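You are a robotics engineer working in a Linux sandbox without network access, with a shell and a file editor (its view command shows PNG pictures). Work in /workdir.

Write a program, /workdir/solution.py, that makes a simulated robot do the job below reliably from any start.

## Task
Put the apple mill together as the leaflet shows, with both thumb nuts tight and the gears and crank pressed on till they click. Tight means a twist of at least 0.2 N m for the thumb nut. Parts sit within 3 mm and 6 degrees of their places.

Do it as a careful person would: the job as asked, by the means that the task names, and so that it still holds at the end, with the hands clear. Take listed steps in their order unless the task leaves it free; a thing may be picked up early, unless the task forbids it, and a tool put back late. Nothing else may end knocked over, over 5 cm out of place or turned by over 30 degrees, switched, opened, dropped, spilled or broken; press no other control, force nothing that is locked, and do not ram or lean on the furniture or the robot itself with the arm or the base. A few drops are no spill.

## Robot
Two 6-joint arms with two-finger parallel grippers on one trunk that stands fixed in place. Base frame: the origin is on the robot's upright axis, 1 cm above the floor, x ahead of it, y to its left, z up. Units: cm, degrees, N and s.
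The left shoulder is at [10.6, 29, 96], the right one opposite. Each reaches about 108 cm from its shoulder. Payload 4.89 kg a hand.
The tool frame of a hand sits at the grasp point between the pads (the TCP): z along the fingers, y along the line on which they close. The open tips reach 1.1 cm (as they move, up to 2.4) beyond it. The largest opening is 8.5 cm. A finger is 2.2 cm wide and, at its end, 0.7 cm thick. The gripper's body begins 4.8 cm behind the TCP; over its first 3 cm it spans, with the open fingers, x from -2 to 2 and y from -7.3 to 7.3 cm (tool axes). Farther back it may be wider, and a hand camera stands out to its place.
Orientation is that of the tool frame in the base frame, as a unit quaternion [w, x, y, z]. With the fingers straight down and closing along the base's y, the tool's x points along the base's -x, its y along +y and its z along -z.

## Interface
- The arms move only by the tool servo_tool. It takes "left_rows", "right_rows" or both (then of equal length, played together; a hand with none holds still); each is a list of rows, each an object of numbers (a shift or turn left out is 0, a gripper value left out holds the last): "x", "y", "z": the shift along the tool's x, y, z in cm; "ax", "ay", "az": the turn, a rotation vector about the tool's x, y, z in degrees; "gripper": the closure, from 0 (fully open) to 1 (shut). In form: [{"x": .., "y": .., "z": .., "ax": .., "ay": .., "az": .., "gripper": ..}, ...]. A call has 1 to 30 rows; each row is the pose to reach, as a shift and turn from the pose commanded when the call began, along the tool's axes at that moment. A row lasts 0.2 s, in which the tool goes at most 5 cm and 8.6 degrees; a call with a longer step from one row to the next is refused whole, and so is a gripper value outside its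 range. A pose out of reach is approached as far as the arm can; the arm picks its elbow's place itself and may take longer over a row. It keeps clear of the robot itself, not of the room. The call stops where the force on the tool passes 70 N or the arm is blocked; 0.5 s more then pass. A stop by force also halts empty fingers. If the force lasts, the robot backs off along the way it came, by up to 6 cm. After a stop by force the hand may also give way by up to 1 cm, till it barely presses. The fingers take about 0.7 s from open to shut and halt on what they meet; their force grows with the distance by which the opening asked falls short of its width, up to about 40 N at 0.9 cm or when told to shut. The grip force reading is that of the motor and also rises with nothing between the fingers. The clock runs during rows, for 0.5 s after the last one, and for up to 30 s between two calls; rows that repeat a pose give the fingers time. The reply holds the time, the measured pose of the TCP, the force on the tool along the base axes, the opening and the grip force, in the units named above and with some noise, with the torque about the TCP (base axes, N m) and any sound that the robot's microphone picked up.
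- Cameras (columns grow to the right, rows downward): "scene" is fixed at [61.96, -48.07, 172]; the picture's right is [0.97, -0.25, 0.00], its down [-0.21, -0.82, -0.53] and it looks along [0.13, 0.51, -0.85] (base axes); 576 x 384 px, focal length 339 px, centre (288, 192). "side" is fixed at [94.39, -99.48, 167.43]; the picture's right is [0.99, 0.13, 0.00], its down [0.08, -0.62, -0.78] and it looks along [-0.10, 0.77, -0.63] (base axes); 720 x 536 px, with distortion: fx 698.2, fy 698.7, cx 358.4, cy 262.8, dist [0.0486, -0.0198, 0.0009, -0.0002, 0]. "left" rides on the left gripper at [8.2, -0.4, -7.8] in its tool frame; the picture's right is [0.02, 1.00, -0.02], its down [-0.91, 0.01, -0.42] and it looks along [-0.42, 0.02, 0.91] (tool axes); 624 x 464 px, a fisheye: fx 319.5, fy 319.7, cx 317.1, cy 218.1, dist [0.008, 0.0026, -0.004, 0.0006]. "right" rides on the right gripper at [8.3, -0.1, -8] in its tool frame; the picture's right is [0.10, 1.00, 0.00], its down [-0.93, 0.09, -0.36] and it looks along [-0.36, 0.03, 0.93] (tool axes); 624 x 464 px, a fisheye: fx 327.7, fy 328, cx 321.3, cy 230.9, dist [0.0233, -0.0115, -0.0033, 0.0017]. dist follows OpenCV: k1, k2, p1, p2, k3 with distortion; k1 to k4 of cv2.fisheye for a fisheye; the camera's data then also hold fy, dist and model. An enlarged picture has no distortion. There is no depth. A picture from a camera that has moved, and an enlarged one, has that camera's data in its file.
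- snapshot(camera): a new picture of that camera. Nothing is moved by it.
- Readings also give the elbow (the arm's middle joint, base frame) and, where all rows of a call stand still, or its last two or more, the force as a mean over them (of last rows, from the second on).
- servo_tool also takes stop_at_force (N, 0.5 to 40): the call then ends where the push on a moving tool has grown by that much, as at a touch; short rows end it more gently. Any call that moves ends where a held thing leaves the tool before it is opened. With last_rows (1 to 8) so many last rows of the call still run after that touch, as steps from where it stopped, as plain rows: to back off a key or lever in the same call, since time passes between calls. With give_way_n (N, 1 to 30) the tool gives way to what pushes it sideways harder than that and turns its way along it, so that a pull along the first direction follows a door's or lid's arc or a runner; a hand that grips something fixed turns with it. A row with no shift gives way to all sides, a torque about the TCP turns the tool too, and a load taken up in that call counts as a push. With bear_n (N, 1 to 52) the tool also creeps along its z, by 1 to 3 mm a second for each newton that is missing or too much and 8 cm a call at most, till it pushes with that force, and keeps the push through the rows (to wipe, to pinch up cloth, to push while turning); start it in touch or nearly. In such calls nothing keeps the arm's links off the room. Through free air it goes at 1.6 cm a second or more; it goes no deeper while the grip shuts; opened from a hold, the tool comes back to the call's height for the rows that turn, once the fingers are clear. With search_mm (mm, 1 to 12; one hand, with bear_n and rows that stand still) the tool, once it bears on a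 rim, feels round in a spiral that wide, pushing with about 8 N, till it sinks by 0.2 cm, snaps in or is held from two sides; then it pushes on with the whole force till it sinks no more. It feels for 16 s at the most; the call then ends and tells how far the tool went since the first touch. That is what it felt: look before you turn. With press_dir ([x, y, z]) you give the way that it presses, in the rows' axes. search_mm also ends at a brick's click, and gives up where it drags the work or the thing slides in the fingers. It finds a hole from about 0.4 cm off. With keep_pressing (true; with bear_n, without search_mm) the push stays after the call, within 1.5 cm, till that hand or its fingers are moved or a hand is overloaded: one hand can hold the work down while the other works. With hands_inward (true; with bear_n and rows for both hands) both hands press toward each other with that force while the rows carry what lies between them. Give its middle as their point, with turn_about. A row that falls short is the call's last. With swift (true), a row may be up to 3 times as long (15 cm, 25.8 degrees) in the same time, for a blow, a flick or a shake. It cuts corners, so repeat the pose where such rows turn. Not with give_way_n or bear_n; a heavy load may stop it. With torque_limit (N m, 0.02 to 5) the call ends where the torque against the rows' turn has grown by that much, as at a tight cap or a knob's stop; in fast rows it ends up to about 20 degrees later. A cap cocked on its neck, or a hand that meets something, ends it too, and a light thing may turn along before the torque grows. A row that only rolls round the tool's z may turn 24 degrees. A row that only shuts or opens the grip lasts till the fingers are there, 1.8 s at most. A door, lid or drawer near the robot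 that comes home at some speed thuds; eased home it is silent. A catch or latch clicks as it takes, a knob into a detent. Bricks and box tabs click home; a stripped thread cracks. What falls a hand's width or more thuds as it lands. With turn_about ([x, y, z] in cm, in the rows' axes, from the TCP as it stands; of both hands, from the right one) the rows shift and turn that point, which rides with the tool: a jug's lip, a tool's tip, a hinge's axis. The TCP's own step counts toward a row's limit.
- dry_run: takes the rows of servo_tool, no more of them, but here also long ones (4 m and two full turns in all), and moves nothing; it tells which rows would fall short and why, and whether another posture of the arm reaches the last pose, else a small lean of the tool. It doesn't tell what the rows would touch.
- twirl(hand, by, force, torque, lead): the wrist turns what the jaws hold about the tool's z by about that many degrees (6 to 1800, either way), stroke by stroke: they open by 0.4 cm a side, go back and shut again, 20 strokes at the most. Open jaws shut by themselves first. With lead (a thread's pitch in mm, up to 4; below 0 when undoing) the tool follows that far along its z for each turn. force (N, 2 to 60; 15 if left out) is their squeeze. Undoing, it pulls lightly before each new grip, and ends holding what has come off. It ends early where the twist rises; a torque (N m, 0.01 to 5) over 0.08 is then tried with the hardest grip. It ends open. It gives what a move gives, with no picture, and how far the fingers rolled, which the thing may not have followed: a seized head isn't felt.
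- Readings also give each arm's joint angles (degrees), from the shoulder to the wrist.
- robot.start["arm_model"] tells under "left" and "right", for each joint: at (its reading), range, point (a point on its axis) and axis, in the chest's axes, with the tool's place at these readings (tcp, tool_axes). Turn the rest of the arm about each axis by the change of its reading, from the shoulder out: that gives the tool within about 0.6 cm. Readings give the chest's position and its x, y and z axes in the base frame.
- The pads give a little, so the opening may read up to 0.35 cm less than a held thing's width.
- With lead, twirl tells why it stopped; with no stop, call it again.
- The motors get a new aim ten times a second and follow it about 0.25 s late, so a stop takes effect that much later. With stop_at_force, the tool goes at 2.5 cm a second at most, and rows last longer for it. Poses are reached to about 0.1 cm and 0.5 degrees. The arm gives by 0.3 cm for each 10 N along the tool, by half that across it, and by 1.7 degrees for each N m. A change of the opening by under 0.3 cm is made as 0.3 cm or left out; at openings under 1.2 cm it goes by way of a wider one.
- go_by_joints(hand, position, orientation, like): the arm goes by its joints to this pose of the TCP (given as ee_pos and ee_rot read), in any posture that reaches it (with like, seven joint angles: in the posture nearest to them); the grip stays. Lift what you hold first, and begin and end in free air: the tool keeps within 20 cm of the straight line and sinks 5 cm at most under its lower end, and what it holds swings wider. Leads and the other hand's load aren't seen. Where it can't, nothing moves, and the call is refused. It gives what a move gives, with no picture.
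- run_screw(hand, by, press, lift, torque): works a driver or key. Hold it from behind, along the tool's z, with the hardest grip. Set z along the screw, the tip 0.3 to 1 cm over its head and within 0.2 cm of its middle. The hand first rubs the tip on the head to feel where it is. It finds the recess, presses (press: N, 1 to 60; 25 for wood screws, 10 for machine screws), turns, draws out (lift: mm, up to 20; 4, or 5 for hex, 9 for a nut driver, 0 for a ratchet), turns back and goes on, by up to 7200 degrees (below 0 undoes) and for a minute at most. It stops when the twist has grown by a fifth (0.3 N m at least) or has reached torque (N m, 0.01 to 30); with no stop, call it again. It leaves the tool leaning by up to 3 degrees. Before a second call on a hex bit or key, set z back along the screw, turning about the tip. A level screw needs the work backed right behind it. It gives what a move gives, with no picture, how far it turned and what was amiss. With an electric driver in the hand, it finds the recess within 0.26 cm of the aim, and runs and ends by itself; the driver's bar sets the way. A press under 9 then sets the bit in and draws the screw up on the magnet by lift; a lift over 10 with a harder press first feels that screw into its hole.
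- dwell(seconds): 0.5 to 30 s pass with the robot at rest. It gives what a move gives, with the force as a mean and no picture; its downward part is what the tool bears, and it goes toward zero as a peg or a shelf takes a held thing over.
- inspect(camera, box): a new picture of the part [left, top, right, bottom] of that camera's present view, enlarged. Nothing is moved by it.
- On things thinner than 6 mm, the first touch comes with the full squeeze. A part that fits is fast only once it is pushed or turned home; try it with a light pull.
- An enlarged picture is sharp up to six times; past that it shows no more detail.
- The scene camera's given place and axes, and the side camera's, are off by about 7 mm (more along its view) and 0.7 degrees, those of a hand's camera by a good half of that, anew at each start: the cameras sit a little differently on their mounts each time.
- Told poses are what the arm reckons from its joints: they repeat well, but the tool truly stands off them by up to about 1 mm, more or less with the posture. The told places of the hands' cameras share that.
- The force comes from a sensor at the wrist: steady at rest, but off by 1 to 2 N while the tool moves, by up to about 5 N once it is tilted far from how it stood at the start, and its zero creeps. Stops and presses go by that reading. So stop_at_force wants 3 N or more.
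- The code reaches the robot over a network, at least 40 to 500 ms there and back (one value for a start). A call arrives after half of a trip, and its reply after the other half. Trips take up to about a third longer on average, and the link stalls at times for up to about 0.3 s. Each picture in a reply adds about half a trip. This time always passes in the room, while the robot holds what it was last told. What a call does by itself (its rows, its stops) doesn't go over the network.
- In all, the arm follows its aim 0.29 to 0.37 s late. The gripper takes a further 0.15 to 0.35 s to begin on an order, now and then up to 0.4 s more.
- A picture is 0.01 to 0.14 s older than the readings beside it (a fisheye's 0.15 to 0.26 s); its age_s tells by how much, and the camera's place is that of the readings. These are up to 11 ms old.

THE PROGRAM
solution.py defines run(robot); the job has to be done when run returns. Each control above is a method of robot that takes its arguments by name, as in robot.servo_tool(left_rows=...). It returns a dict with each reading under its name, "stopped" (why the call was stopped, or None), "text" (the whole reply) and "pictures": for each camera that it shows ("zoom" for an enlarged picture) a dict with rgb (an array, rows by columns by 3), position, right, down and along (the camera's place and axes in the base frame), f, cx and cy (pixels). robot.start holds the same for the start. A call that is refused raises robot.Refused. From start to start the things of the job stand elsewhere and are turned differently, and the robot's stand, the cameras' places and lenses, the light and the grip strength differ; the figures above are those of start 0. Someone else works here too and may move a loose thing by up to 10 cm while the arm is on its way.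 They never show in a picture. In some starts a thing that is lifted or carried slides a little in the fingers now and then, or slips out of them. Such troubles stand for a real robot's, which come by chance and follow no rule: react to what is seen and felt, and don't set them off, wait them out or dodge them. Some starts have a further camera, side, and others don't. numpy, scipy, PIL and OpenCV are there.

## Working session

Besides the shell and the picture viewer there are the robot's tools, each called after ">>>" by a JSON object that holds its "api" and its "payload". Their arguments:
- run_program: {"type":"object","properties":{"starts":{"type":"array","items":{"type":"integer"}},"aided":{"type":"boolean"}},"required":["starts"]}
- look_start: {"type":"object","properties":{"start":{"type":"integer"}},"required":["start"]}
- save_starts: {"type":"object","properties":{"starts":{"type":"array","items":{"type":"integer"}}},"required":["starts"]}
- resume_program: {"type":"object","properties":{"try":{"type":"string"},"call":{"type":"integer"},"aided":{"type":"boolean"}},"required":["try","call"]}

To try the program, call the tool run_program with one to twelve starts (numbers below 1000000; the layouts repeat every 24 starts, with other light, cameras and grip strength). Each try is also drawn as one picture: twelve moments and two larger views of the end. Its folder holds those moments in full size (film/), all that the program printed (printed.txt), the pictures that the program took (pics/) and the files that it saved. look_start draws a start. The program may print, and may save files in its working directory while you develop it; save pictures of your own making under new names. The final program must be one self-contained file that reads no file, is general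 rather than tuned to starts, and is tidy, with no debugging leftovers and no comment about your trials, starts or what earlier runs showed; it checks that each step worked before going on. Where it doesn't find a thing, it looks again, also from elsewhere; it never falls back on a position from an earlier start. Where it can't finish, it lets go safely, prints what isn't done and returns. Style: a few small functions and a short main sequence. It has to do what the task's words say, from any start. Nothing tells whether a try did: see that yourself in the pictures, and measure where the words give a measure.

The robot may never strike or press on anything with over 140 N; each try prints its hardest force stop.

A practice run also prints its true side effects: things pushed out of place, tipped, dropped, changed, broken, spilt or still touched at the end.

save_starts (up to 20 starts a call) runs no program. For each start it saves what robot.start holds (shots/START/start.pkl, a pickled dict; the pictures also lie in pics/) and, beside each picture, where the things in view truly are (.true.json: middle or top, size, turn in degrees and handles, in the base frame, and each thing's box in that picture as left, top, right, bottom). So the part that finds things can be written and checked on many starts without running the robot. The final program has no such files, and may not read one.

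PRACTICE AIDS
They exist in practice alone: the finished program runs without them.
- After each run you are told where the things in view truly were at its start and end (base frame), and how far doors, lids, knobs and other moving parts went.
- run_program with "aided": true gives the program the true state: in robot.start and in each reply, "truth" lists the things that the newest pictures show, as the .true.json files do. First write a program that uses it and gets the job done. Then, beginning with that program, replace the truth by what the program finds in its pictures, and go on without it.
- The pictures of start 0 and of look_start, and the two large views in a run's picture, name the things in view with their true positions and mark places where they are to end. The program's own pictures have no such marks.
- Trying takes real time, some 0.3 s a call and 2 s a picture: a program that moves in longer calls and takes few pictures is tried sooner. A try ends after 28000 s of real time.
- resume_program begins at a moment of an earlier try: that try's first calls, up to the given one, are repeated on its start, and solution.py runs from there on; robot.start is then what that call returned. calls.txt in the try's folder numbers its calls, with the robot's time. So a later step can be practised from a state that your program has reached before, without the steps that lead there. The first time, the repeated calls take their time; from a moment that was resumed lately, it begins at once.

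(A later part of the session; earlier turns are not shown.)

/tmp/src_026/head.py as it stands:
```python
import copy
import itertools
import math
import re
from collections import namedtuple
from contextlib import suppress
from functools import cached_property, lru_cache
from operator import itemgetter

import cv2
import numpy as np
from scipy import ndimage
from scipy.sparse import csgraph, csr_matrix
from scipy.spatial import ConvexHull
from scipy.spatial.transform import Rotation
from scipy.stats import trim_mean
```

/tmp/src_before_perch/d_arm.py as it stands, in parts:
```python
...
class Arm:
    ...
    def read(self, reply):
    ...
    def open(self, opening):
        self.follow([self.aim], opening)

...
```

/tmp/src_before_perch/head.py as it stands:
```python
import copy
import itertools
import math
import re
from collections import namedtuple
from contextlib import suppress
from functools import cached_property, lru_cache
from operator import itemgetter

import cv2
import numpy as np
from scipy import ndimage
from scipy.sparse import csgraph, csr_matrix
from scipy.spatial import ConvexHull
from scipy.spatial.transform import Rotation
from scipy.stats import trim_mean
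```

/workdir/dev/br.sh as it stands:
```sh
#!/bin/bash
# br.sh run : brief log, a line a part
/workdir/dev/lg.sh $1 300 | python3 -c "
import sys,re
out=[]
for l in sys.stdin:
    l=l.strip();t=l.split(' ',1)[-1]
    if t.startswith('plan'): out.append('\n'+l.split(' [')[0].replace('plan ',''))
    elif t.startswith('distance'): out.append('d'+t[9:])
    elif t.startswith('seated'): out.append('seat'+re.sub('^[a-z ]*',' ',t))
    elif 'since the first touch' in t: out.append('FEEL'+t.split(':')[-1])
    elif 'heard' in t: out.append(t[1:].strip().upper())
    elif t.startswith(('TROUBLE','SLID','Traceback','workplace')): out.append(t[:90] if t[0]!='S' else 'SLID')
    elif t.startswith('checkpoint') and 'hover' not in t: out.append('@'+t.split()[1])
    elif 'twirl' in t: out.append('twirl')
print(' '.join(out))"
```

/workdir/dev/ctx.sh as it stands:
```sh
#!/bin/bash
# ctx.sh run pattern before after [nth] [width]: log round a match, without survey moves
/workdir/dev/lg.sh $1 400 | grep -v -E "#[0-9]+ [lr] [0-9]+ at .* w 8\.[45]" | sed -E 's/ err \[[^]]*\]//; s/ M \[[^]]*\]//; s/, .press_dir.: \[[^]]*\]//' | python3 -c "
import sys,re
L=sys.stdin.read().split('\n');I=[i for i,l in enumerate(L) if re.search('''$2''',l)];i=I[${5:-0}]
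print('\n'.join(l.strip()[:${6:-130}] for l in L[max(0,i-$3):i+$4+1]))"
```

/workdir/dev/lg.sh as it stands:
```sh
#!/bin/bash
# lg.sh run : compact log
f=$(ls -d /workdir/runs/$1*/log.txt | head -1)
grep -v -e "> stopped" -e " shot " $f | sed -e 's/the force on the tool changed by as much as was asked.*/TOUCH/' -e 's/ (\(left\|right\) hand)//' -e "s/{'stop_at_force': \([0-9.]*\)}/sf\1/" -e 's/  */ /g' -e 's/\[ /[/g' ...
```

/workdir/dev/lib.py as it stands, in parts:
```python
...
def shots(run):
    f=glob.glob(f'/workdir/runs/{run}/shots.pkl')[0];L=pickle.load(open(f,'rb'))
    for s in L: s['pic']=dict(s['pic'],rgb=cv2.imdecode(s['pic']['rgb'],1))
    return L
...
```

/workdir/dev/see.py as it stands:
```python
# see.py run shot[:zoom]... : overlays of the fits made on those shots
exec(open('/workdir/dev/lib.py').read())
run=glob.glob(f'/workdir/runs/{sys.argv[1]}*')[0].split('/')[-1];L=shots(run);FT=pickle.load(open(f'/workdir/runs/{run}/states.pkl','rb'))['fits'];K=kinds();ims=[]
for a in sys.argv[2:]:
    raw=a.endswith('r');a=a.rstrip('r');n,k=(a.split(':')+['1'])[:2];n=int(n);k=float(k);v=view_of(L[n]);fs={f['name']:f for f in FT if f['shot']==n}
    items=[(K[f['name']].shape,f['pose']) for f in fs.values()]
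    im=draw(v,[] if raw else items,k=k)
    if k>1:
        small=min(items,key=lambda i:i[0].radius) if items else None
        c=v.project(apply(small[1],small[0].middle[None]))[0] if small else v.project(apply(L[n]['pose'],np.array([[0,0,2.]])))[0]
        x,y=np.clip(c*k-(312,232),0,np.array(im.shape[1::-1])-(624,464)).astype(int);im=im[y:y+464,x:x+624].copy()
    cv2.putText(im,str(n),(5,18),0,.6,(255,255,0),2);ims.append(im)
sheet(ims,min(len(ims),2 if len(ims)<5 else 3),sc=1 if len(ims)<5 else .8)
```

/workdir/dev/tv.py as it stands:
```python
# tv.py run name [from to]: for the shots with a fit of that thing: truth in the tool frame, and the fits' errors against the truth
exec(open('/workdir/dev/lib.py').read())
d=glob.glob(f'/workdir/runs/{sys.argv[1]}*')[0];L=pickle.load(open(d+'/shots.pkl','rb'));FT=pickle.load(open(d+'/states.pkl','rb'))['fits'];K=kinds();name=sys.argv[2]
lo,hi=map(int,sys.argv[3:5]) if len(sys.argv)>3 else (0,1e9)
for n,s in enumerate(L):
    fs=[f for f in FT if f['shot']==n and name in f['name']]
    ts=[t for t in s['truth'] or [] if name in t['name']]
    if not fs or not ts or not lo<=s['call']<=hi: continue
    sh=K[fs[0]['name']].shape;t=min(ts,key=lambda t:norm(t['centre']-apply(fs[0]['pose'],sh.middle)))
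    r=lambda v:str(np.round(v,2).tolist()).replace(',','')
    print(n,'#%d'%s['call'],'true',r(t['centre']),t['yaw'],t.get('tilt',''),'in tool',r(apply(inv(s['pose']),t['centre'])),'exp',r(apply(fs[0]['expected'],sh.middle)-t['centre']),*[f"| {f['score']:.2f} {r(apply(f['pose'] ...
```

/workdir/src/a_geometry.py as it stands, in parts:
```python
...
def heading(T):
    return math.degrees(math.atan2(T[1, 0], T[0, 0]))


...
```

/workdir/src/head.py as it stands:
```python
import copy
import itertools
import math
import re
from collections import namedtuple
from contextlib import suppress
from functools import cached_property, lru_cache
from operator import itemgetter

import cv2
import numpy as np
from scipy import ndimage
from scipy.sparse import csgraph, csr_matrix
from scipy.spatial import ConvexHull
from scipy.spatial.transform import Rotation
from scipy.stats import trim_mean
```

>>> {"api": "run_program", "payload": {"starts": [144,145,147,148,149,150], "aided": true}}

```text
start 144: the program ran to its end; ended at 1585 s after 703 calls; force stops 1, the hardest at 70 N; side effects: none; picture: runs/039_start144/film.png
truly, at the start (base frame, cm): mill frame middle [82.0, 11.0, 80.1], turned -84.0 degrees; pulp dish middle [72.5, 29.6, 75.3], turned 100.0 degrees; long roller middle [91.0, 36.8, 77.0], turned -7.0 degrees; short roller middle [82.2, 39.0, 77.0], turned -7.0 degrees; scraper board middle [63.9, 40.7, 77.4], turned -68.0 degrees; bearing bar middle [87.6, -20.6, 73.6], turned 5.0 degrees; scraper board middle [63.4, 48.4, 77.4], turned -61.0 degrees; bearing bar middle [82.4, -30.9, 73.6], turned -130.0 degrees; hopper middle [88.5, -8.5, 77.3], turned -179.0 degrees; finger guard middle [67.0, 57.9, 74.1], turned 174.0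 degrees; large gear middle [66.5, -18.3, 74.4], turned 68.0 degrees; small gear middle [64.6, 1.3, 74.4], turned 30.0 degrees; crank middle [109.3, -26.4, 74.2], turned -127.0 degrees; thumb nut middle [61.9, 21.4, 74.0], turned -86.0 degrees; thumb nut middle [70.4, -34.7, 74.0], turned 68.0 degrees; roller rest middle [86.9, 39.0, 75.1], turned -7.0 degrees
truly, at the end (base frame, cm): mill frame middle [71.3, 8.0, 80.1], turned -163.0 degrees; pulp dish middle [71.7, 6.9, 76.7], turned 17.0 degrees; long roller middle [68.4, 7.5, 84.5], turned -163.0 degrees; short roller middle [74.2, 8.1, 84.5], turned -163.0 degrees; scraper board middle [65.3, 4.8, 85.4], turned -163.0 degrees; bearing bar middle [69.5, 13.5, 85.8], turned 17.0 degrees; scraper board middle [77.9, 8.8, 85.4], turned -163.0 degrees; bearing bar middle [73.7, 0.0, 85.8], turned 17.0 degrees; hopper middle [71.7, 6.9, 91.8], turned -163.0 degrees; finger guard middle [71.7, 6.9, 95.8], turned -163.0 degrees; large gear middle [66.1, 15.0, 84.5], turned -163.0 degrees; small gear middle [71.5, 16.7, 84.5], turned -163.0 degrees; crank middle [65.2, 19.3, 81.5], turned -163.0 degrees; thumb nut middle [69.5, 13.5, 88.1], turned -162.0 degrees; thumb nut middle [73.7, 0.0, 88.1], turned -13.0 degrees
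Mishap: the frame is not where it was.
Mishap: the fingers missed the pulp dish.
DROP short roller seat
Mishap: let go.
Mishap: the bearing bar slipped out of the fingers.
The mill is put together.

start 145: the program ran to its end; ended at 1151 s after 495 calls; force stops 0; side effects: none; picture: runs/039_start145/film.png
truly, at the start (base frame, cm): mill frame middle [93.2, -19.0, 81.0], turned -14.0 degrees; pulp dish middle [73.7, 4.2, 76.1], turned -108.0 degrees; long roller middle [88.2, -42.6, 77.8], turned -105.0 degrees; short roller middle [91.7, -34.2, 77.8], turned -105.0 degrees; scraper board middle [81.7, 16.7, 78.2], turned -112.0 degrees; bearing bar middle [77.8, -56.5, 74.5], turned -29.0 degrees; scraper board middle [78.7, 23.0, 78.2], turned -94.0 degrees; bearing bar middle [80.0, -70.1, 74.5], turned -146.0 degrees; hopper middle [101.4, 11.3, 78.1], turned 11.0 degrees; finger guard middle [95.4, 35.2, 75.0], turned 54.0 degrees; large gear middle [62.7, -56.7, 75.3], turned 27.0 degrees; small gear middle [104.4, -3.5, 75.3], turned 62.0 degrees; crank middle [67.8, -13.4, 75.1], turned -17.0 degrees; thumb nut middle [59.4, -37.8, 74.9], turned 129.0 degrees; thumb nut middle [84.1, 0.0, 74.9], turned 69.0 degrees; roller rest middle [91.0, -38.8, 76.0], turned -105.0 degrees
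truly, at the end (base frame, cm): mill frame middle [73.5, -13.6, 81.0], turned -15.0 degrees; pulp dish middle [73.8, -12.4, 77.5], turned 165.0 degrees; long roller middle [76.2, -14.7, 85.3], turned -15.0 degrees; short roller middle [70.9, -12.1, 85.3], turned -15.0 degrees; scraper board middle [80.2, -14.0, 86.2], turned 165.0 degrees; bearing bar middle [75.7, -5.5, 86.6], turned -15.0 degrees; scraper board middle [67.4, -10.6, 86.2], turned -15.0 degrees; bearing bar middle [72.0, -19.2, 86.6], turned 165.0 degrees; hopper middle [73.8, -12.2, 92.6], turned -15.0 degrees; finger guard middle [73.9, -12.2, 96.7], turned -15.0 degrees; large gear middle [74.1, -22.3, 85.3], turned 165.0 degrees; small gear middle [68.6, -20.8, 85.3], turned -15.0 degrees; crank middle [73.0, -26.5, 82.3], turned -15.0 degrees; thumb nut middle [72.0, -19.2, 88.9], turned 17.0 degrees; thumb nut middle [75.6, -5.5, 88.9], turned -33.0 degrees
Mishap: the fingers missed the small gear.
The mill is put together.

start 147: the program ran to its end; ended at 1331 s after 496 calls; force stops 0; side effects: none; picture: runs/039_start147/film.png
truly, at the start (base frame, cm): mill frame middle [72.5, 26.3, 80.3], turned -170.0 degrees; pulp dish middle [78.3, 46.9, 75.4], turned 82.0 degrees; long roller middle [85.0, 1.3, 77.1], turned -67.0 degrees; short roller middle [82.5, 10.0, 77.1], turned -67.0 degrees; scraper board middle [52.9, 46.8, 77.5], turned -61.0 degrees; bearing bar middle [80.7, -7.3, 73.7], turned 11.0 degrees; scraper board middle [60.4, 56.5, 77.5], turned -89.0 degrees; bearing bar middle [85.3, -13.2, 73.7], turned 17.0 degrees; hopper middle [75.7, 65.7, 77.4], turned 174.0 degrees; finger guard middle [57.8, 75.5, 74.2], turned 121.0 degrees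; large gear middle [78.8, -25.5, 74.5], turned -175.0 degrees; small gear middle [64.4, 4.7, 74.5], turned 107.0 degrees; crank middle [66.2, -18.0, 74.3], turned 144.0 degrees; thumb nut middle [56.0, 23.1, 74.1], turned 127.0 degrees; thumb nut middle [60.5, -11.7, 74.1], turned 161.0 degrees; roller rest middle [84.8, 6.0, 75.2], turned -67.0 degrees
truly, at the end (base frame, cm): mill frame middle [72.9, 25.3, 80.3], turned -169.0 degrees; pulp dish middle [73.1, 24.1, 76.8], turned -169.0 degrees; long roller middle [70.0, 25.1, 84.6], turned -169.0 degrees; short roller middle [75.9, 25.1, 84.6], turned -169.0 degrees; scraper board middle [66.7, 22.9, 85.5], turned 11.0 degrees; bearing bar middle [71.8, 31.1, 85.9], turned 11.0 degrees; scraper board middle [79.7, 25.3, 85.5], turned -169.0 degrees; bearing bar middle [74.4, 17.1, 85.9], turned 11.0 degrees; hopper middle [73.3, 24.1, 91.9], turned 11.0 degrees; finger guard middle [73.2, 24.1, 95.9], turned 11.0 degrees; large gear middle [68.6, 32.9, 84.6], turned 11.0 degrees; small gear middle [74.2, 34.0, 84.6], turned -169.0 degrees; crank middle [67.8, 37.2, 81.6], turned -169.0 degrees; thumb nut middle [71.8, 31.1, 88.2], turned 39.0 degrees; thumb nut middle [74.5, 17.1, 88.2], turned 68.0 degrees
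DROP long roller seat
Mishap: let go.
DROP scraper board way
Mishap: let go.
DROP bearing bar seat
Mishap: let go.
DROP finger guard way
Mishap: let go.
The mill is put together.

start 148: the program ran to its end; ended at 1637 s after 638 calls; force stops 0; side effects: ac nut1 was dropped, not set down; ac side1 was dropped, not set down; picture: runs/039_start148/film.png
truly, at the start (base frame, cm): mill frame middle [83.2, 18.6, 80.6], turned -75.0 degrees; pulp dish middle [62.3, 34.6, 75.7], turned 9.0 degrees; long roller middle [97.3, 41.3, 77.4], turned -76.0 degrees; short roller middle [96.2, 50.3, 77.4], turned -76.0 degrees; scraper board middle [60.6, 44.7, 77.8], turned -70.0 degrees; bearing bar middle [102.2, -10.0, 74.0], turned 2.0 degrees; scraper board middle [70.7, 54.5, 77.8], turned -77.0 degrees; bearing bar middle [93.3, -22.6, 74.0], turned 153.0 degrees; hopper middle [90.6, -0.4, 77.7], turned 14.0 degrees; finger guard middle [87.3, 60.2, 74.5], turned 6.0 degrees; large gear middle [78.5, -30.8, 74.8], turned -159.0 degrees; small gear middle [73.4, -4.7, 74.8], turned 139.0 degrees; crank middle [75.4, -14.3, 74.6], turned -29.0 degrees; thumb nut middle [77.3, 39.0, 74.4], turned 156.0 degrees; thumb nut middle [68.3, 20.4, 74.4], turned -102.0 degrees
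truly, at the end (base frame, cm): mill frame middle [73.4, 20.4, 80.6], turned -33.0 degrees; pulp dish middle [74.1, 21.4, 77.1], turned -33.0 degrees; long roller middle [75.6, 18.5, 84.9], turned -33.0 degrees; short roller middle [71.4, 22.6, 84.9], turned -33.0 degrees; scraper board middle [79.6, 17.9, 85.8], turned 147.0 degrees; bearing bar middle [78.0, 27.4, 86.2], turned -33.0 degrees; scraper board middle [68.5, 25.1, 85.8], turned -33.0 degrees; bearing bar middle [70.2, 15.5, 86.2], turned 147.0 degrees; hopper middle [90.6, -0.4, 77.7], turned 14.0 degrees; finger guard middle [87.3, 60.2, 74.5], turned 6.0 degrees; large gear middle [78.5, -30.8, 74.8], turned -159.0 degrees; small gear middle [73.4, -4.7, 74.8], turned 139.0 degrees; crank middle [75.4, -14.3, 74.6], turned -29.0 degrees; thumb nut middle [77.3, 39.0, 74.4], turned 156.0 degrees; thumb nut middle [13.1, -10.2, 6.0], turned -178.0 degrees
DROP thumb nut way
Mishap: let go.
DROP scraper board way
Mishap: let go.
Mishap: the bearing bar is not where it was.
DROP thumb nut seat
Mishap: let go.
Mishap: there is no way to move the thumb nut.
Mishap: there is no way to move the thumb nut.
Mishap: there is no way to move the thumb nut.
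Mishap: there is no way to move the thumb nut.
Mishap: there is no way to move the thumb nut.
Mishap: there is no way to move the thumb nut.
Mishap: there is no way to move the thumb nut.
Not fitted: thumb nut, small gear, large gear, crank, hopper, finger guard.

start 149: the program ran to its end; ended at 1346 s after 537 calls; force stops 0; side effects: none; picture: runs/039_start149/film.png
truly, at the start (base frame, cm): mill frame middle [79.4, -4.3, 80.5], turned -98.0 degrees; pulp dish middle [63.4, 20.0, 75.7], turned -90.0 degrees; long roller middle [91.3, 21.1, 77.4], turned 159.0 degrees; short roller middle [99.3, 16.8, 77.4], turned 159.0 degrees; scraper board middle [64.9, 30.5, 77.8], turned -96.0 degrees; bearing bar middle [94.0, -45.8, 74.0], turned -29.0 degrees; scraper board middle [66.3, 37.2, 77.8], turned -121.0 degrees; bearing bar middle [78.0, -40.5, 74.0], turned 8.0 degrees; hopper middle [81.2, -24.6, 77.7], turned -4.0 degrees; finger guard middle [85.3, 39.2, 74.5], turned -144.0 degrees; large gear middle [59.6, -7.6, 74.8], turned -126.0 degrees; small gear middle [80.4, 22.6, 74.8], turned -12.0 degrees; crank middle [77.6, -45.5, 74.6], turned -131.0 degrees; thumb nut middle [65.4, -27.0, 74.4], turned -62.0 degrees; thumb nut middle [62.4, 5.8, 74.4], turned 107.0 degrees
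truly, at the end (base frame, cm): mill frame middle [71.8, -9.3, 80.5], turned -153.0 degrees; pulp dish middle [72.4, -10.4, 77.1], turned -153.0 degrees; long roller middle [69.1, -10.3, 84.9], turned -153.0 degrees; short roller middle [74.8, -8.7, 84.9], turned -153.0 degrees; scraper board middle [66.5, -13.4, 85.8], turned -153.0 degrees; bearing bar middle [75.6, -16.7, 86.2], turned 27.0 degrees; scraper board middle [78.3, -7.5, 85.8], turned -153.0 degrees; bearing bar middle [69.2, -4.1, 86.2], turned 27.0 degrees; hopper middle [72.5, -10.5, 92.2], turned 27.0 degrees; finger guard middle [72.6, -10.4, 96.2], turned 27.0 degrees; large gear middle [65.5, -3.2, 84.9], turned 27.0 degrees; small gear middle [70.7, -0.6, 84.9], turned 27.0 degrees; crank middle [63.5, 0.6, 81.9], turned -153.0 degrees; thumb nut middle [75.6, -16.8, 88.5], turned 154.0 degrees
DROP hopper way
Mishap: let go.
DROP large gear way
Mishap: let go.
DROP short roller way
Mishap: let go.
DROP long roller way
Mishap: let go.
The mill is put together.

start 150: the program ran to its end; ended at 1860 s after 624 calls; force stops 0; side effects: none; picture: runs/039_start150/film.png
truly, at the start (base frame, cm): mill frame middle [82.3, -10.7, 80.4], turned -98.0 degrees; pulp dish middle [65.5, 4.1, 75.5], turned -85.0 degrees; long roller middle [72.8, -37.9, 77.2], turned -91.0 degrees; short roller middle [74.2, -28.9, 77.2], turned -91.0 degrees; scraper board middle [68.9, 15.8, 77.6], turned -80.0 degrees; bearing bar middle [55.7, -44.8, 73.8], turned -97.0 degrees; scraper board middle [66.7, 25.8, 77.6], turned -85.0 degrees; bearing bar middle [73.4, -56.4, 73.8], turned 42.0 degrees; hopper middle [89.6, 14.9, 77.5], turned 92.0 degrees; finger guard middle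 [84.2, 31.2, 74.3], turned -167.0 degrees; large gear middle [59.1, -23.3, 74.6], turned -43.0 degrees; small gear middle [74.3, 10.5, 74.6], turned 106.0 degrees; crank middle [64.5, -46.2, 76.1], turned -85.0 degrees; thumb nut middle [63.9, -7.7, 74.2], turned 38.0 degrees; thumb nut middle [61.2, -56.4, 74.2], turned -67.0 degrees; roller rest middle [74.6, -33.5, 75.3], turned -91.0 degrees
truly, at the end (base frame, cm): mill frame middle [69.1, -5.8, 80.4], turned -15.0 degrees; pulp dish middle [69.5, -4.6, 76.9], turned 166.0 degrees; long roller middle [71.8, -6.9, 84.7], turned -15.0 degrees; short roller middle [66.5, -4.4, 84.7], turned -15.0 degrees; scraper board middle [63.0, -3.0, 85.6], turned -15.0 degrees; bearing bar middle [71.2, 2.2, 86.0], turned -14.0 degrees; scraper board middle [75.8, -6.3, 85.6], turned -15.0 degrees; bearing bar middle [67.6, -11.5, 86.0], turned -15.0 degrees; hopper middle [69.4, -4.6, 92.0], turned 166.0 degrees; finger guard middle [69.4, -4.5, 96.0], turned 166.0 degrees; large gear middle [69.9, -14.5, 84.7], turned 165.0 degrees; small gear middle [64.3, -13.2, 84.7], turned 165.0 degrees; crank middle [68.8, -18.7, 81.7], turned -15.0 degrees; thumb nut middle [71.2, 2.3, 88.3], turned -79.0 degrees; thumb nut middle [67.6, -11.5, 88.3], turned 174.0 degrees
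Mishap: the fingers missed the pulp dish.
DROP small gear way
Mishap: let go.
DROP pulp dish way
Mishap: let go.
DROP scraper board seat
Mishap: let go.
DROP bearing bar way
Mishap: let go.
The mill is put together.
```

```bash
cd /workdir; dev/br.sh 039_start144 | head -22 | cut -c1-170; dev/lg.sh 039_start144 260 | grep -n -B7 -A8 -E "passed|70 N|force limit|blocked" | cut -c1-260 | head -40
```

```text
@34 
247 hopper right .6 direct 
296 small gear left .0 direct SLID 
335 frame left .0 direct TROUBLE the frame is not where it was @108 
448 frame left .5 direct 
481 pulp dish left .1 direct TROUBLE the fingers missed the pulp dish @164 
590 pulp dish left .2 direct d.04 d.06 seat .45 [-.04 -.09 .02 .04 -.44 -.22] @179 
638 short roller left .0 direct TROUBLE DROP short roller seat [74.35 7.9 86.42] TROUBLE let go @225 seat  
783 long roller left 3.5 direct d-.02 d-.01 seat .71 [-.06 -.08 -.02 .45 .1 .01] @242 
839 scraper board left 1.3 direct d.03 d.03 seat .75 [.01 . .01 -.13 -.08 .08] @257 
878 scraper board left 1.2 direct d-.03 d-.03 seat .71 [-.02 .02 .01 -.04 .03 .03] @272 
917 bearing bar right 2.7 direct d.06 d.05 seat .85 [.03 -.02 0 .1 -.17 -.06] @288 
969 bearing bar right 14.7 stopover 
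1002 bearing bar right 2.4 direct TROUBLE the bearing bar slipped out of the fingers @349 
1118 bearing bar right 2.4 direct d-.0 d.02 seat .85 [0 -.02 .02 .05 -.13 .14] @370 
1184 thumb nut right 8.0 stopover 
1225 thumb nut left .6 direct d.95 d.94 d.91 seat .66 [.1 .03 .02 -.25 .34 .] @404 
1279 thumb nut right .6 direct d.7 d.71 d.65 seat .79 [.04 .03 .02 -.25 -.11 -.04] @425 
1335 small gear left 5.5 direct SLID d.09 d.13 HEARD: SNAP seat .48 [-.01 -.02 .07 -.36 .35 .18] @452 
1434 large gear left 5.9 direct d.1 d.06 HEARD: SNAP seat .44 [-.01 -.06 0 .28 .63 .29] @482 
1584 hopper right .6 direct 
1625 crank right 33.4 stopover 
85- 338 #63 l 20 at [76.15 10.46 94.49] err [-.03 .05 -.06 -.04 .12 -.25] F [-.1 .1 -.3] M [-.02 -.01 -.02] w 3.48 
86- 340 fit frame .74 966 [-.03 -.03 -.06 .08 .02 -.04]
87- 341 #65 l 3 at [76.11 10.45 90.42] err [. .03 -.06 -.13 .14 -.28] F [. -.1 .1] M [.02 -.02 -.01] w 3.48 
88- 343 #66 l 12 sf6 at [76.11 10.49 85.36] err [-.04 .04 0 -.13 .14 .29] F [.3 .1 .] M [-.01 .04 -.01] w 3.48 
89- 345 #67 l 1 at [76.16 10.48 85.41] err [-.03 -.01 -.05 -.05 .23 -.05] F [2.1 .6 .2] M [-.17 -.26 .08] w 1.8 
90- 346 #68 l 2 at [76.19 10.52 85.63] err [-.06 -.04 .54 -.45 .1 .04] F [.7 .2 -14.6] M [.12 .06 -.03] w 1.8 
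91- 354 #69 l 30 sf40 at [75.05 8.19 86.25] err [-.08 .06 -.02 .1 .2 -.99] F [-1.4 1. -2.4] M [.18 .05 .66] w 2.33 
92: 360 #70 l 30 sf40 at [75.94 10.59 86.41] err [-4.34 -2.58 -.17 .18 .06 -2.14] F [-.7 . -.3] M [.1 .05 .39] w 2.47 stopped in row 21: the force on the tool passed its limit at 70 N (the readings are from after the stop); the commanded pose is now the measur
93: 360 > stops so far: 1, the hardest at 70 N
94- 362 #71 l 5 at [75.93 10.58 86.38] err [.01 -.01 -.95 .16 -.2 -.22] F [-6. 1.5 18.1] M [.11 .07 .51] w 2.45 
95: 362 > stops so far: 1, the hardest at 70 N
96- 364 #72 l 1 at [75.98 10.54 86.27] err [-.02 -.07 -.57 .02 -.11 -.34] F [-1. .1 -.1] M [.04 -.03 .02] w 2.59 
97: 364 > stops so far: 1, the hardest at 70 N
98- 365 #73 l 5 at [75.95 10.56 94.36] err [.01 -.04 .87 .02 -.11 .72] F [-.3 .1 -.8] M [-.04 -.05 -.04] w 2.57 
99: 365 > stops so far: 1, the hardest at 70 N
100- 367 fit frame .09 998 [.07 .1 -.01 -.01 -.01 .81]
101- 367 fit frame .08 993 [-.48 .07 -.02 .23 .11 -.83]
102- 367 TROUBLE the frame is not where it was 
103- 371 #75 l 28 at [40.38 68.2 112.99] err [-.41 -.13 .01 -.19 .17 .44] F [.3 .2 -.6] M [-.02 .03 -.02] w 2.57 
104: 371 > stops so far: 1, the hardest at 70 N
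105- 374 #76 r 15 at [72.87 -33.91 110.08] err [.08 -.16 -.01 -.05 .18 -.03] F [.7 .2 -.7] M [.01 .08 .04] w 8.47 
106: 374 > stops so far: 1, the hardest at 70 N
107- 378 #78 r 12 at [71.15 -76.03 109.91] err [-.05 .15 .08 -.23 .21 -.11] F [.8 .3 -.2] M [-.03 .09 .01] w 8.47 
108: 378 > stops so far: 1, the hardest at 70 N
109- 382 #80 r 16 at [58.96 -64.06 109.99] err [.05 -.05 -.02 -.32 -.11 -.12] F [.7 -.1 .1] M [.04 .04 .03] w 8.47 
110: 382 > stops so far: 1, the hardest at 70 N
111- 387 #82 r 18 at [62.95 -47.99 110.03] err [-.04 .04 -.02 .2 -.04 -.3] F [.4 .5 .1] M [-.09 .07 .0] w 8.47 
112: 387 > stops so far: 1, the hardest at 70 N
113- 391 #84 r 10 at [72.92 -50. 110.02] err [. .08 -.01 -.01 -.03 -.27] F [.7 .5 .3] M [-.05 .1 -.05] w 8.47 
114: 391 > stops so far: 1, the hardest at 70 N
115- 394 #86 r 12 at [66.96 -9.95 110.13] err [.01 . -.14 .05 .13 .08] F [.2 -.6 .5] M [.13 .02 .0] w 8.47 
116: 394 > stops so far: 1, the hardest at 70 N
117- 399 #88 r 15 at [61. -24.06 109.96] err [0 -.04 .06 .01 -.07 -.04] F [.5 -.2 .4] M [.07 .08 -.03] w 8.47 
118: 399 > stops so far: 1, the hardest at 70 N
119- 403 #90 r 18 at [67.78 -2.91 110.] err [-.05 -.01 -.05 -.1 .24 .05] F [.6 -1.4 -.2] M [.22 .01 .06] w 8.47 
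120: 403 > stops so far: 1, the hardest at 70 N
121- 409 #92 r 28 at [39.98 -68. 112.97] err [.01 -.01 .03 -.26 -.02 .13] F [1. .1 -.5] M [.0 .14 -.01] w 8.47 
122: 409 > stops so far: 1, the hardest at 70 N
123- 412 #93 l 15 at [72.95 33.91 109.97] err [.05 .05 .08 -.14 .07 -.1] F [.6 1. -.1] M [-.13 .07 -.04] w 8.52 
124: 412 > stops so far: 1, the hardest at 70 N
```

```bash
cd /workdir && dev/ctx.sh 039_start144 "TROUBLE the frame" 14 1 0 190; dev/ctx.sh 039_start148 "TROUBLE the bearing bar is not" 5 0 0 170
```

```text
343 #66 l 12 sf6 at [76.11 10.49 85.36] F [.3 .1 .] w 3.48
345 #67 l 1 at [76.16 10.48 85.41] F [2.1 .6 .2] w 1.8
346 #68 l 2 at [76.19 10.52 85.63] F [.7 .2 -14.6] w 1.8
354 #69 l 30 sf40 at [75.05 8.19 86.25] F [-1.4 1. -2.4] w 2.33
360 #70 l 30 sf40 at [75.94 10.59 86.41] F [-.7 . -.3] w 2.47 stopped in row 21: the force on the tool passed its limit at 70 N (the readings are from after the stop); the commanded pose is 
360 > stops so far: 1, the hardest at 70 N
362 #71 l 5 at [75.93 10.58 86.38] F [-6. 1.5 18.1] w 2.45
362 > stops so far: 1, the hardest at 70 N
364 #72 l 1 at [75.98 10.54 86.27] F [-1. .1 -.1] w 2.59
364 > stops so far: 1, the hardest at 70 N
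365 #73 l 5 at [75.95 10.56 94.36] F [-.3 .1 -.8] w 2.57
365 > stops so far: 1, the hardest at 70 N
367 fit frame .09 998 [.07 .1 -.01 -.01 -.01 .81]
367 fit frame .08 993 [-.48 .07 -.02 .23 .11 -.83]
367 TROUBLE the frame is not where it was
371 #75 l 28 at [40.38 68.2 112.99] F [.3 .2 -.6] w 2.57
955 #298 r 7 sf6 at [84.75 -26.28 76.76] F [-.4 .9 .8] w 1.68 stopped in row 7: TOUCH
957 #299 r 1 at [84.74 -26.27 76.66] F [.2 .8 1.5] w 2.83
958 #300 r 5 at [77.51 -25.63 81.96] F [.9 1. 1.6] w 2.83
959 fit bearing bar .05 172 [.07 -.24 0 . 0 1.19]
959 fit bearing bar .06 172 [.17 -.47 . .01 -.02 -.65]
959 TROUBLE the bearing bar is not where it was
```

```bash
cd /workdir && python3 dev/tv.py 039_start144 "frame" 60 125 | cut -c1-100; dev/ctx.sh 039_start144 "plan frame" 0 0 0 190; python3 - <<'E'
exec(open('/workdir/dev/lib.py').read())
L=shots('039_start144');FT=pickle.load(open('/workdir/runs/039_start144/states.pkl','rb'))['fits']
for n,s in enumerate(L):
    if 60<s['call']<76: print(n,s['call'],heading(s['pose']),[(f['pose'][:3,3],heading(f['expected'])) for f in FT if f['shot']==n][:1],[(t['name'],t['centre'],t['yaw']) for t in s['truth']])
E
N=$(grep "#74 l shot" runs/039_start144/log.txt | awk '{print $NF}'); python3 dev/see.py 039_start144 $((N-1)) $N
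```

```text
22 #64 true [82.0 11.0 80.1] -84.0 0 in tool [0.02 -5.88 14.4] exp [0.03 -0.01 0.11] | 0.74 [-0.01 0
23 #74 true [81.6 7.8 80.1] -132.0 0 in tool [-4.19 -4.63 14.29] exp [-3.3 -2.66 0.04] | 0.09 [-3.35
39 #108 true [81.6 7.8 80.1] -132.0 0 in tool [10.5 1.54 32.84] exp [-3.3 -2.66 0.04] | 0.11 [-3.27 
40 #110 true [81.6 7.8 80.1] -132.0 0 in tool [-1.08 -5.84 14.41] exp [0.07 0.05 0.09] | 0.76 [0.05 
41 #120 true [71.0 8.2 80.1] -163.0 0 in tool [-2.28 -5.63 14.18] exp [-1.08 -0.36 0.04] | 0.29 [-1.
335 plan frame left .0 direct [72.47 5.82 73.06] tool z [. 0 -1.] [. 0 -1.]
21 62 -148.63940001378617 [(array([75.04, 71.96, 72.99]), 22.60236310804096)] [('mill frame', [82.0, 11.0, 80.1], -84.0), ('pulp dish', [72.5, 29.6, 75.3], 100.0), ('long roller', [91.0, 36.8, 77.0], -7.0), ('short roller', [82.2, 39.0, 77.0], -7.0), ('scraper board', [63.9, 40.7, 77.4], -68.0), ('bearing bar', [87.6, -20.6, 73.6], 5.0), ('scraper board', [63.4, 48.4, 77.4], -61.0), ('bearing bar', [82.4, -30.9, 73.6], -130.0), ('hopper', [96.0, -36.0, 77.3], 149.0), ('finger guard', [67.0, 57.9, 74.1], 174.0), ('large gear', [66.5, -18.3, 74.4], 68.0), ('small gear', [75.0, 71.9, 74.4], 53.0), ('crank', [109.3, -26.4, 74.2], -127.0), ('thumb nut', [61.9, 21.4, 74.0], -86.0), ('thumb nut', [70.4, -34.7, 74.0], 68.0), ('windfall apple', [101.7, 67.2, 76.4], 156.0)]
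22 64 -84.19405515393653 [(array([83.25, 11.14, 73.  ]), -84.41055472447887)] [('mill frame', [82.0, 11.0, 80.1], -84.0), ('pulp dish', [72.5, 29.6, 75.3], 100.0), ('long roller', [91.0, 36.8, 77.0], -7.0), ('short roller', [82.2, 39.0, 77.0], -7.0), ('scraper board', [63.9, 40.7, 77.4], -68.0), ('bearing bar', [87.6, -20.6, 73.6], 5.0), ('scraper board', [63.4, 48.4, 77.4], -61.0), ('bearing bar', [82.4, -30.9, 73.6], -130.0), ('hopper', [96.0, -36.0, 77.3], 149.0), ('finger guard', [67.0, 57.9, 74.1], 174.0), ('large gear', [66.5, -18.3, 74.4], 68.0), ('small gear', [75.0, 71.9, 74.4], 53.0), ('crank', [109.3, -26.4, 74.2], -127.0), ('thumb nut', [61.9, 21.4, 74.0], -86.0), ('thumb nut', [70.4, -34.7, 74.0], 68.0), ('roller rest', [86.9, 39.0, 75.1], -7.0)]
23 74 -157.94103449374458 [(array([78.76,  3.87, 72.98]), -157.04098666237587)] [('mill frame', [81.6, 7.8, 80.1], -132.0), ('pulp dish', [72.5, 29.6, 75.3], 100.0), ('long roller', [91.0, 36.8, 77.0], -7.0), ('short roller', [82.2, 39.0, 77.0], -7.0), ('scraper board', [63.9, 40.7, 77.4], -68.0), ('bearing bar', [87.6, -20.6, 73.6], 5.0), ('scraper board', [63.4, 48.4, 77.4], -61.0), ('bearing bar', [82.4, -30.9, 73.6], -130.0), ('hopper', [96.0, -36.0, 77.3], 149.0), ('finger guard', [67.0, 57.9, 74.1], 174.0), ('large gear', [66.5, -18.3, 74.4], 68.0), ('small gear', [75.0, 71.9, 74.4], 53.0), ('crank', [109.3, -26.4, 74.2], -127.0), ('thumb nut', [61.9, 21.4, 74.0], -86.0), ('thumb nut', [70.4, -34.7, 74.0], 68.0), ('roller rest', [86.9, 39.0, 75.1], -7.0)]
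```

View /tmp/m.png

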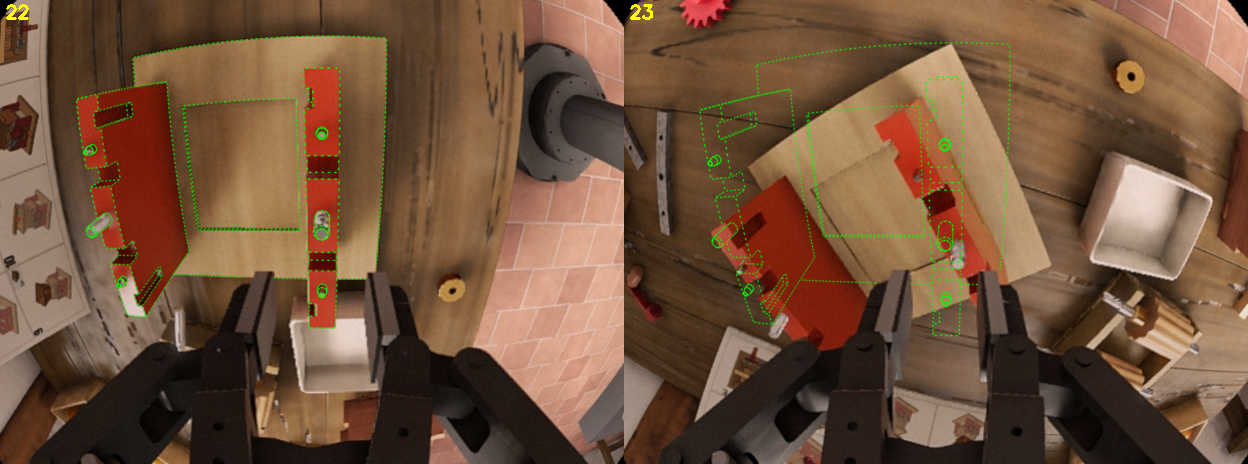

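```bash
cd /workdir && ls && wc -l src/* && cat build.py && ls runs | tail -20
```

```text
build.py
dev
mont.py
pics
runs
shots
show.py
solution.py
src
start0
   213 src/a_geometry.py
   206 src/b_parts.py
   170 src/c_vision.py
   185 src/d_arm.py
    57 src/e_calibrate.py
   169 src/f_find.py
   262 src/g_bench.py
   259 src/h_plan.py
    16 src/head.py
   412 src/i_steps.py
    60 src/j_main.py
  2009 total
import sys,glob,re
# build.py [extra files...]: debug build; build.py final: the tidy one
final=sys.argv[1:]==['final']
state=''
for a in sys.argv[1:]:
    if ':' in a:
        import pickle,base64
        run,call=a.split(':');sys.argv.remove(a)
        st=pickle.load(open(glob.glob(f'runs/{run}*/states.pkl')[0],'rb'))['states'][int(call)]
        state=f"import base64\nSTATE = pickle.loads(base64.b64decode({base64.b64encode(pickle.dumps(st))!r})); CALLS[0] = {call}\n"
files=['src/head.py']+([] if final else ['dev/dbg.py'])+sorted(glob.glob('src/?_*.py'))+([] if final else sys.argv[1:])
parts=[open(f).read().strip('\n') for f in files]
text='\n\n\n'.join(parts)+'\n'+state
if final: text=''.join(l for l in text.splitlines(True) if not l.rstrip().endswith('#dbg'))
compile(text,'solution.py','exec');open('solution.py','w').write(text);print(len(text.splitlines()),'lines')
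036_start120
036_start121
036_start122
036_start123
036_start124
036_start125
037_start126
037_start127
037_start128
037_start129
037_start130
037_start131
037_start146
038_start130
039_start144
039_start145
039_start147
039_start148
039_start149
039_start150
```

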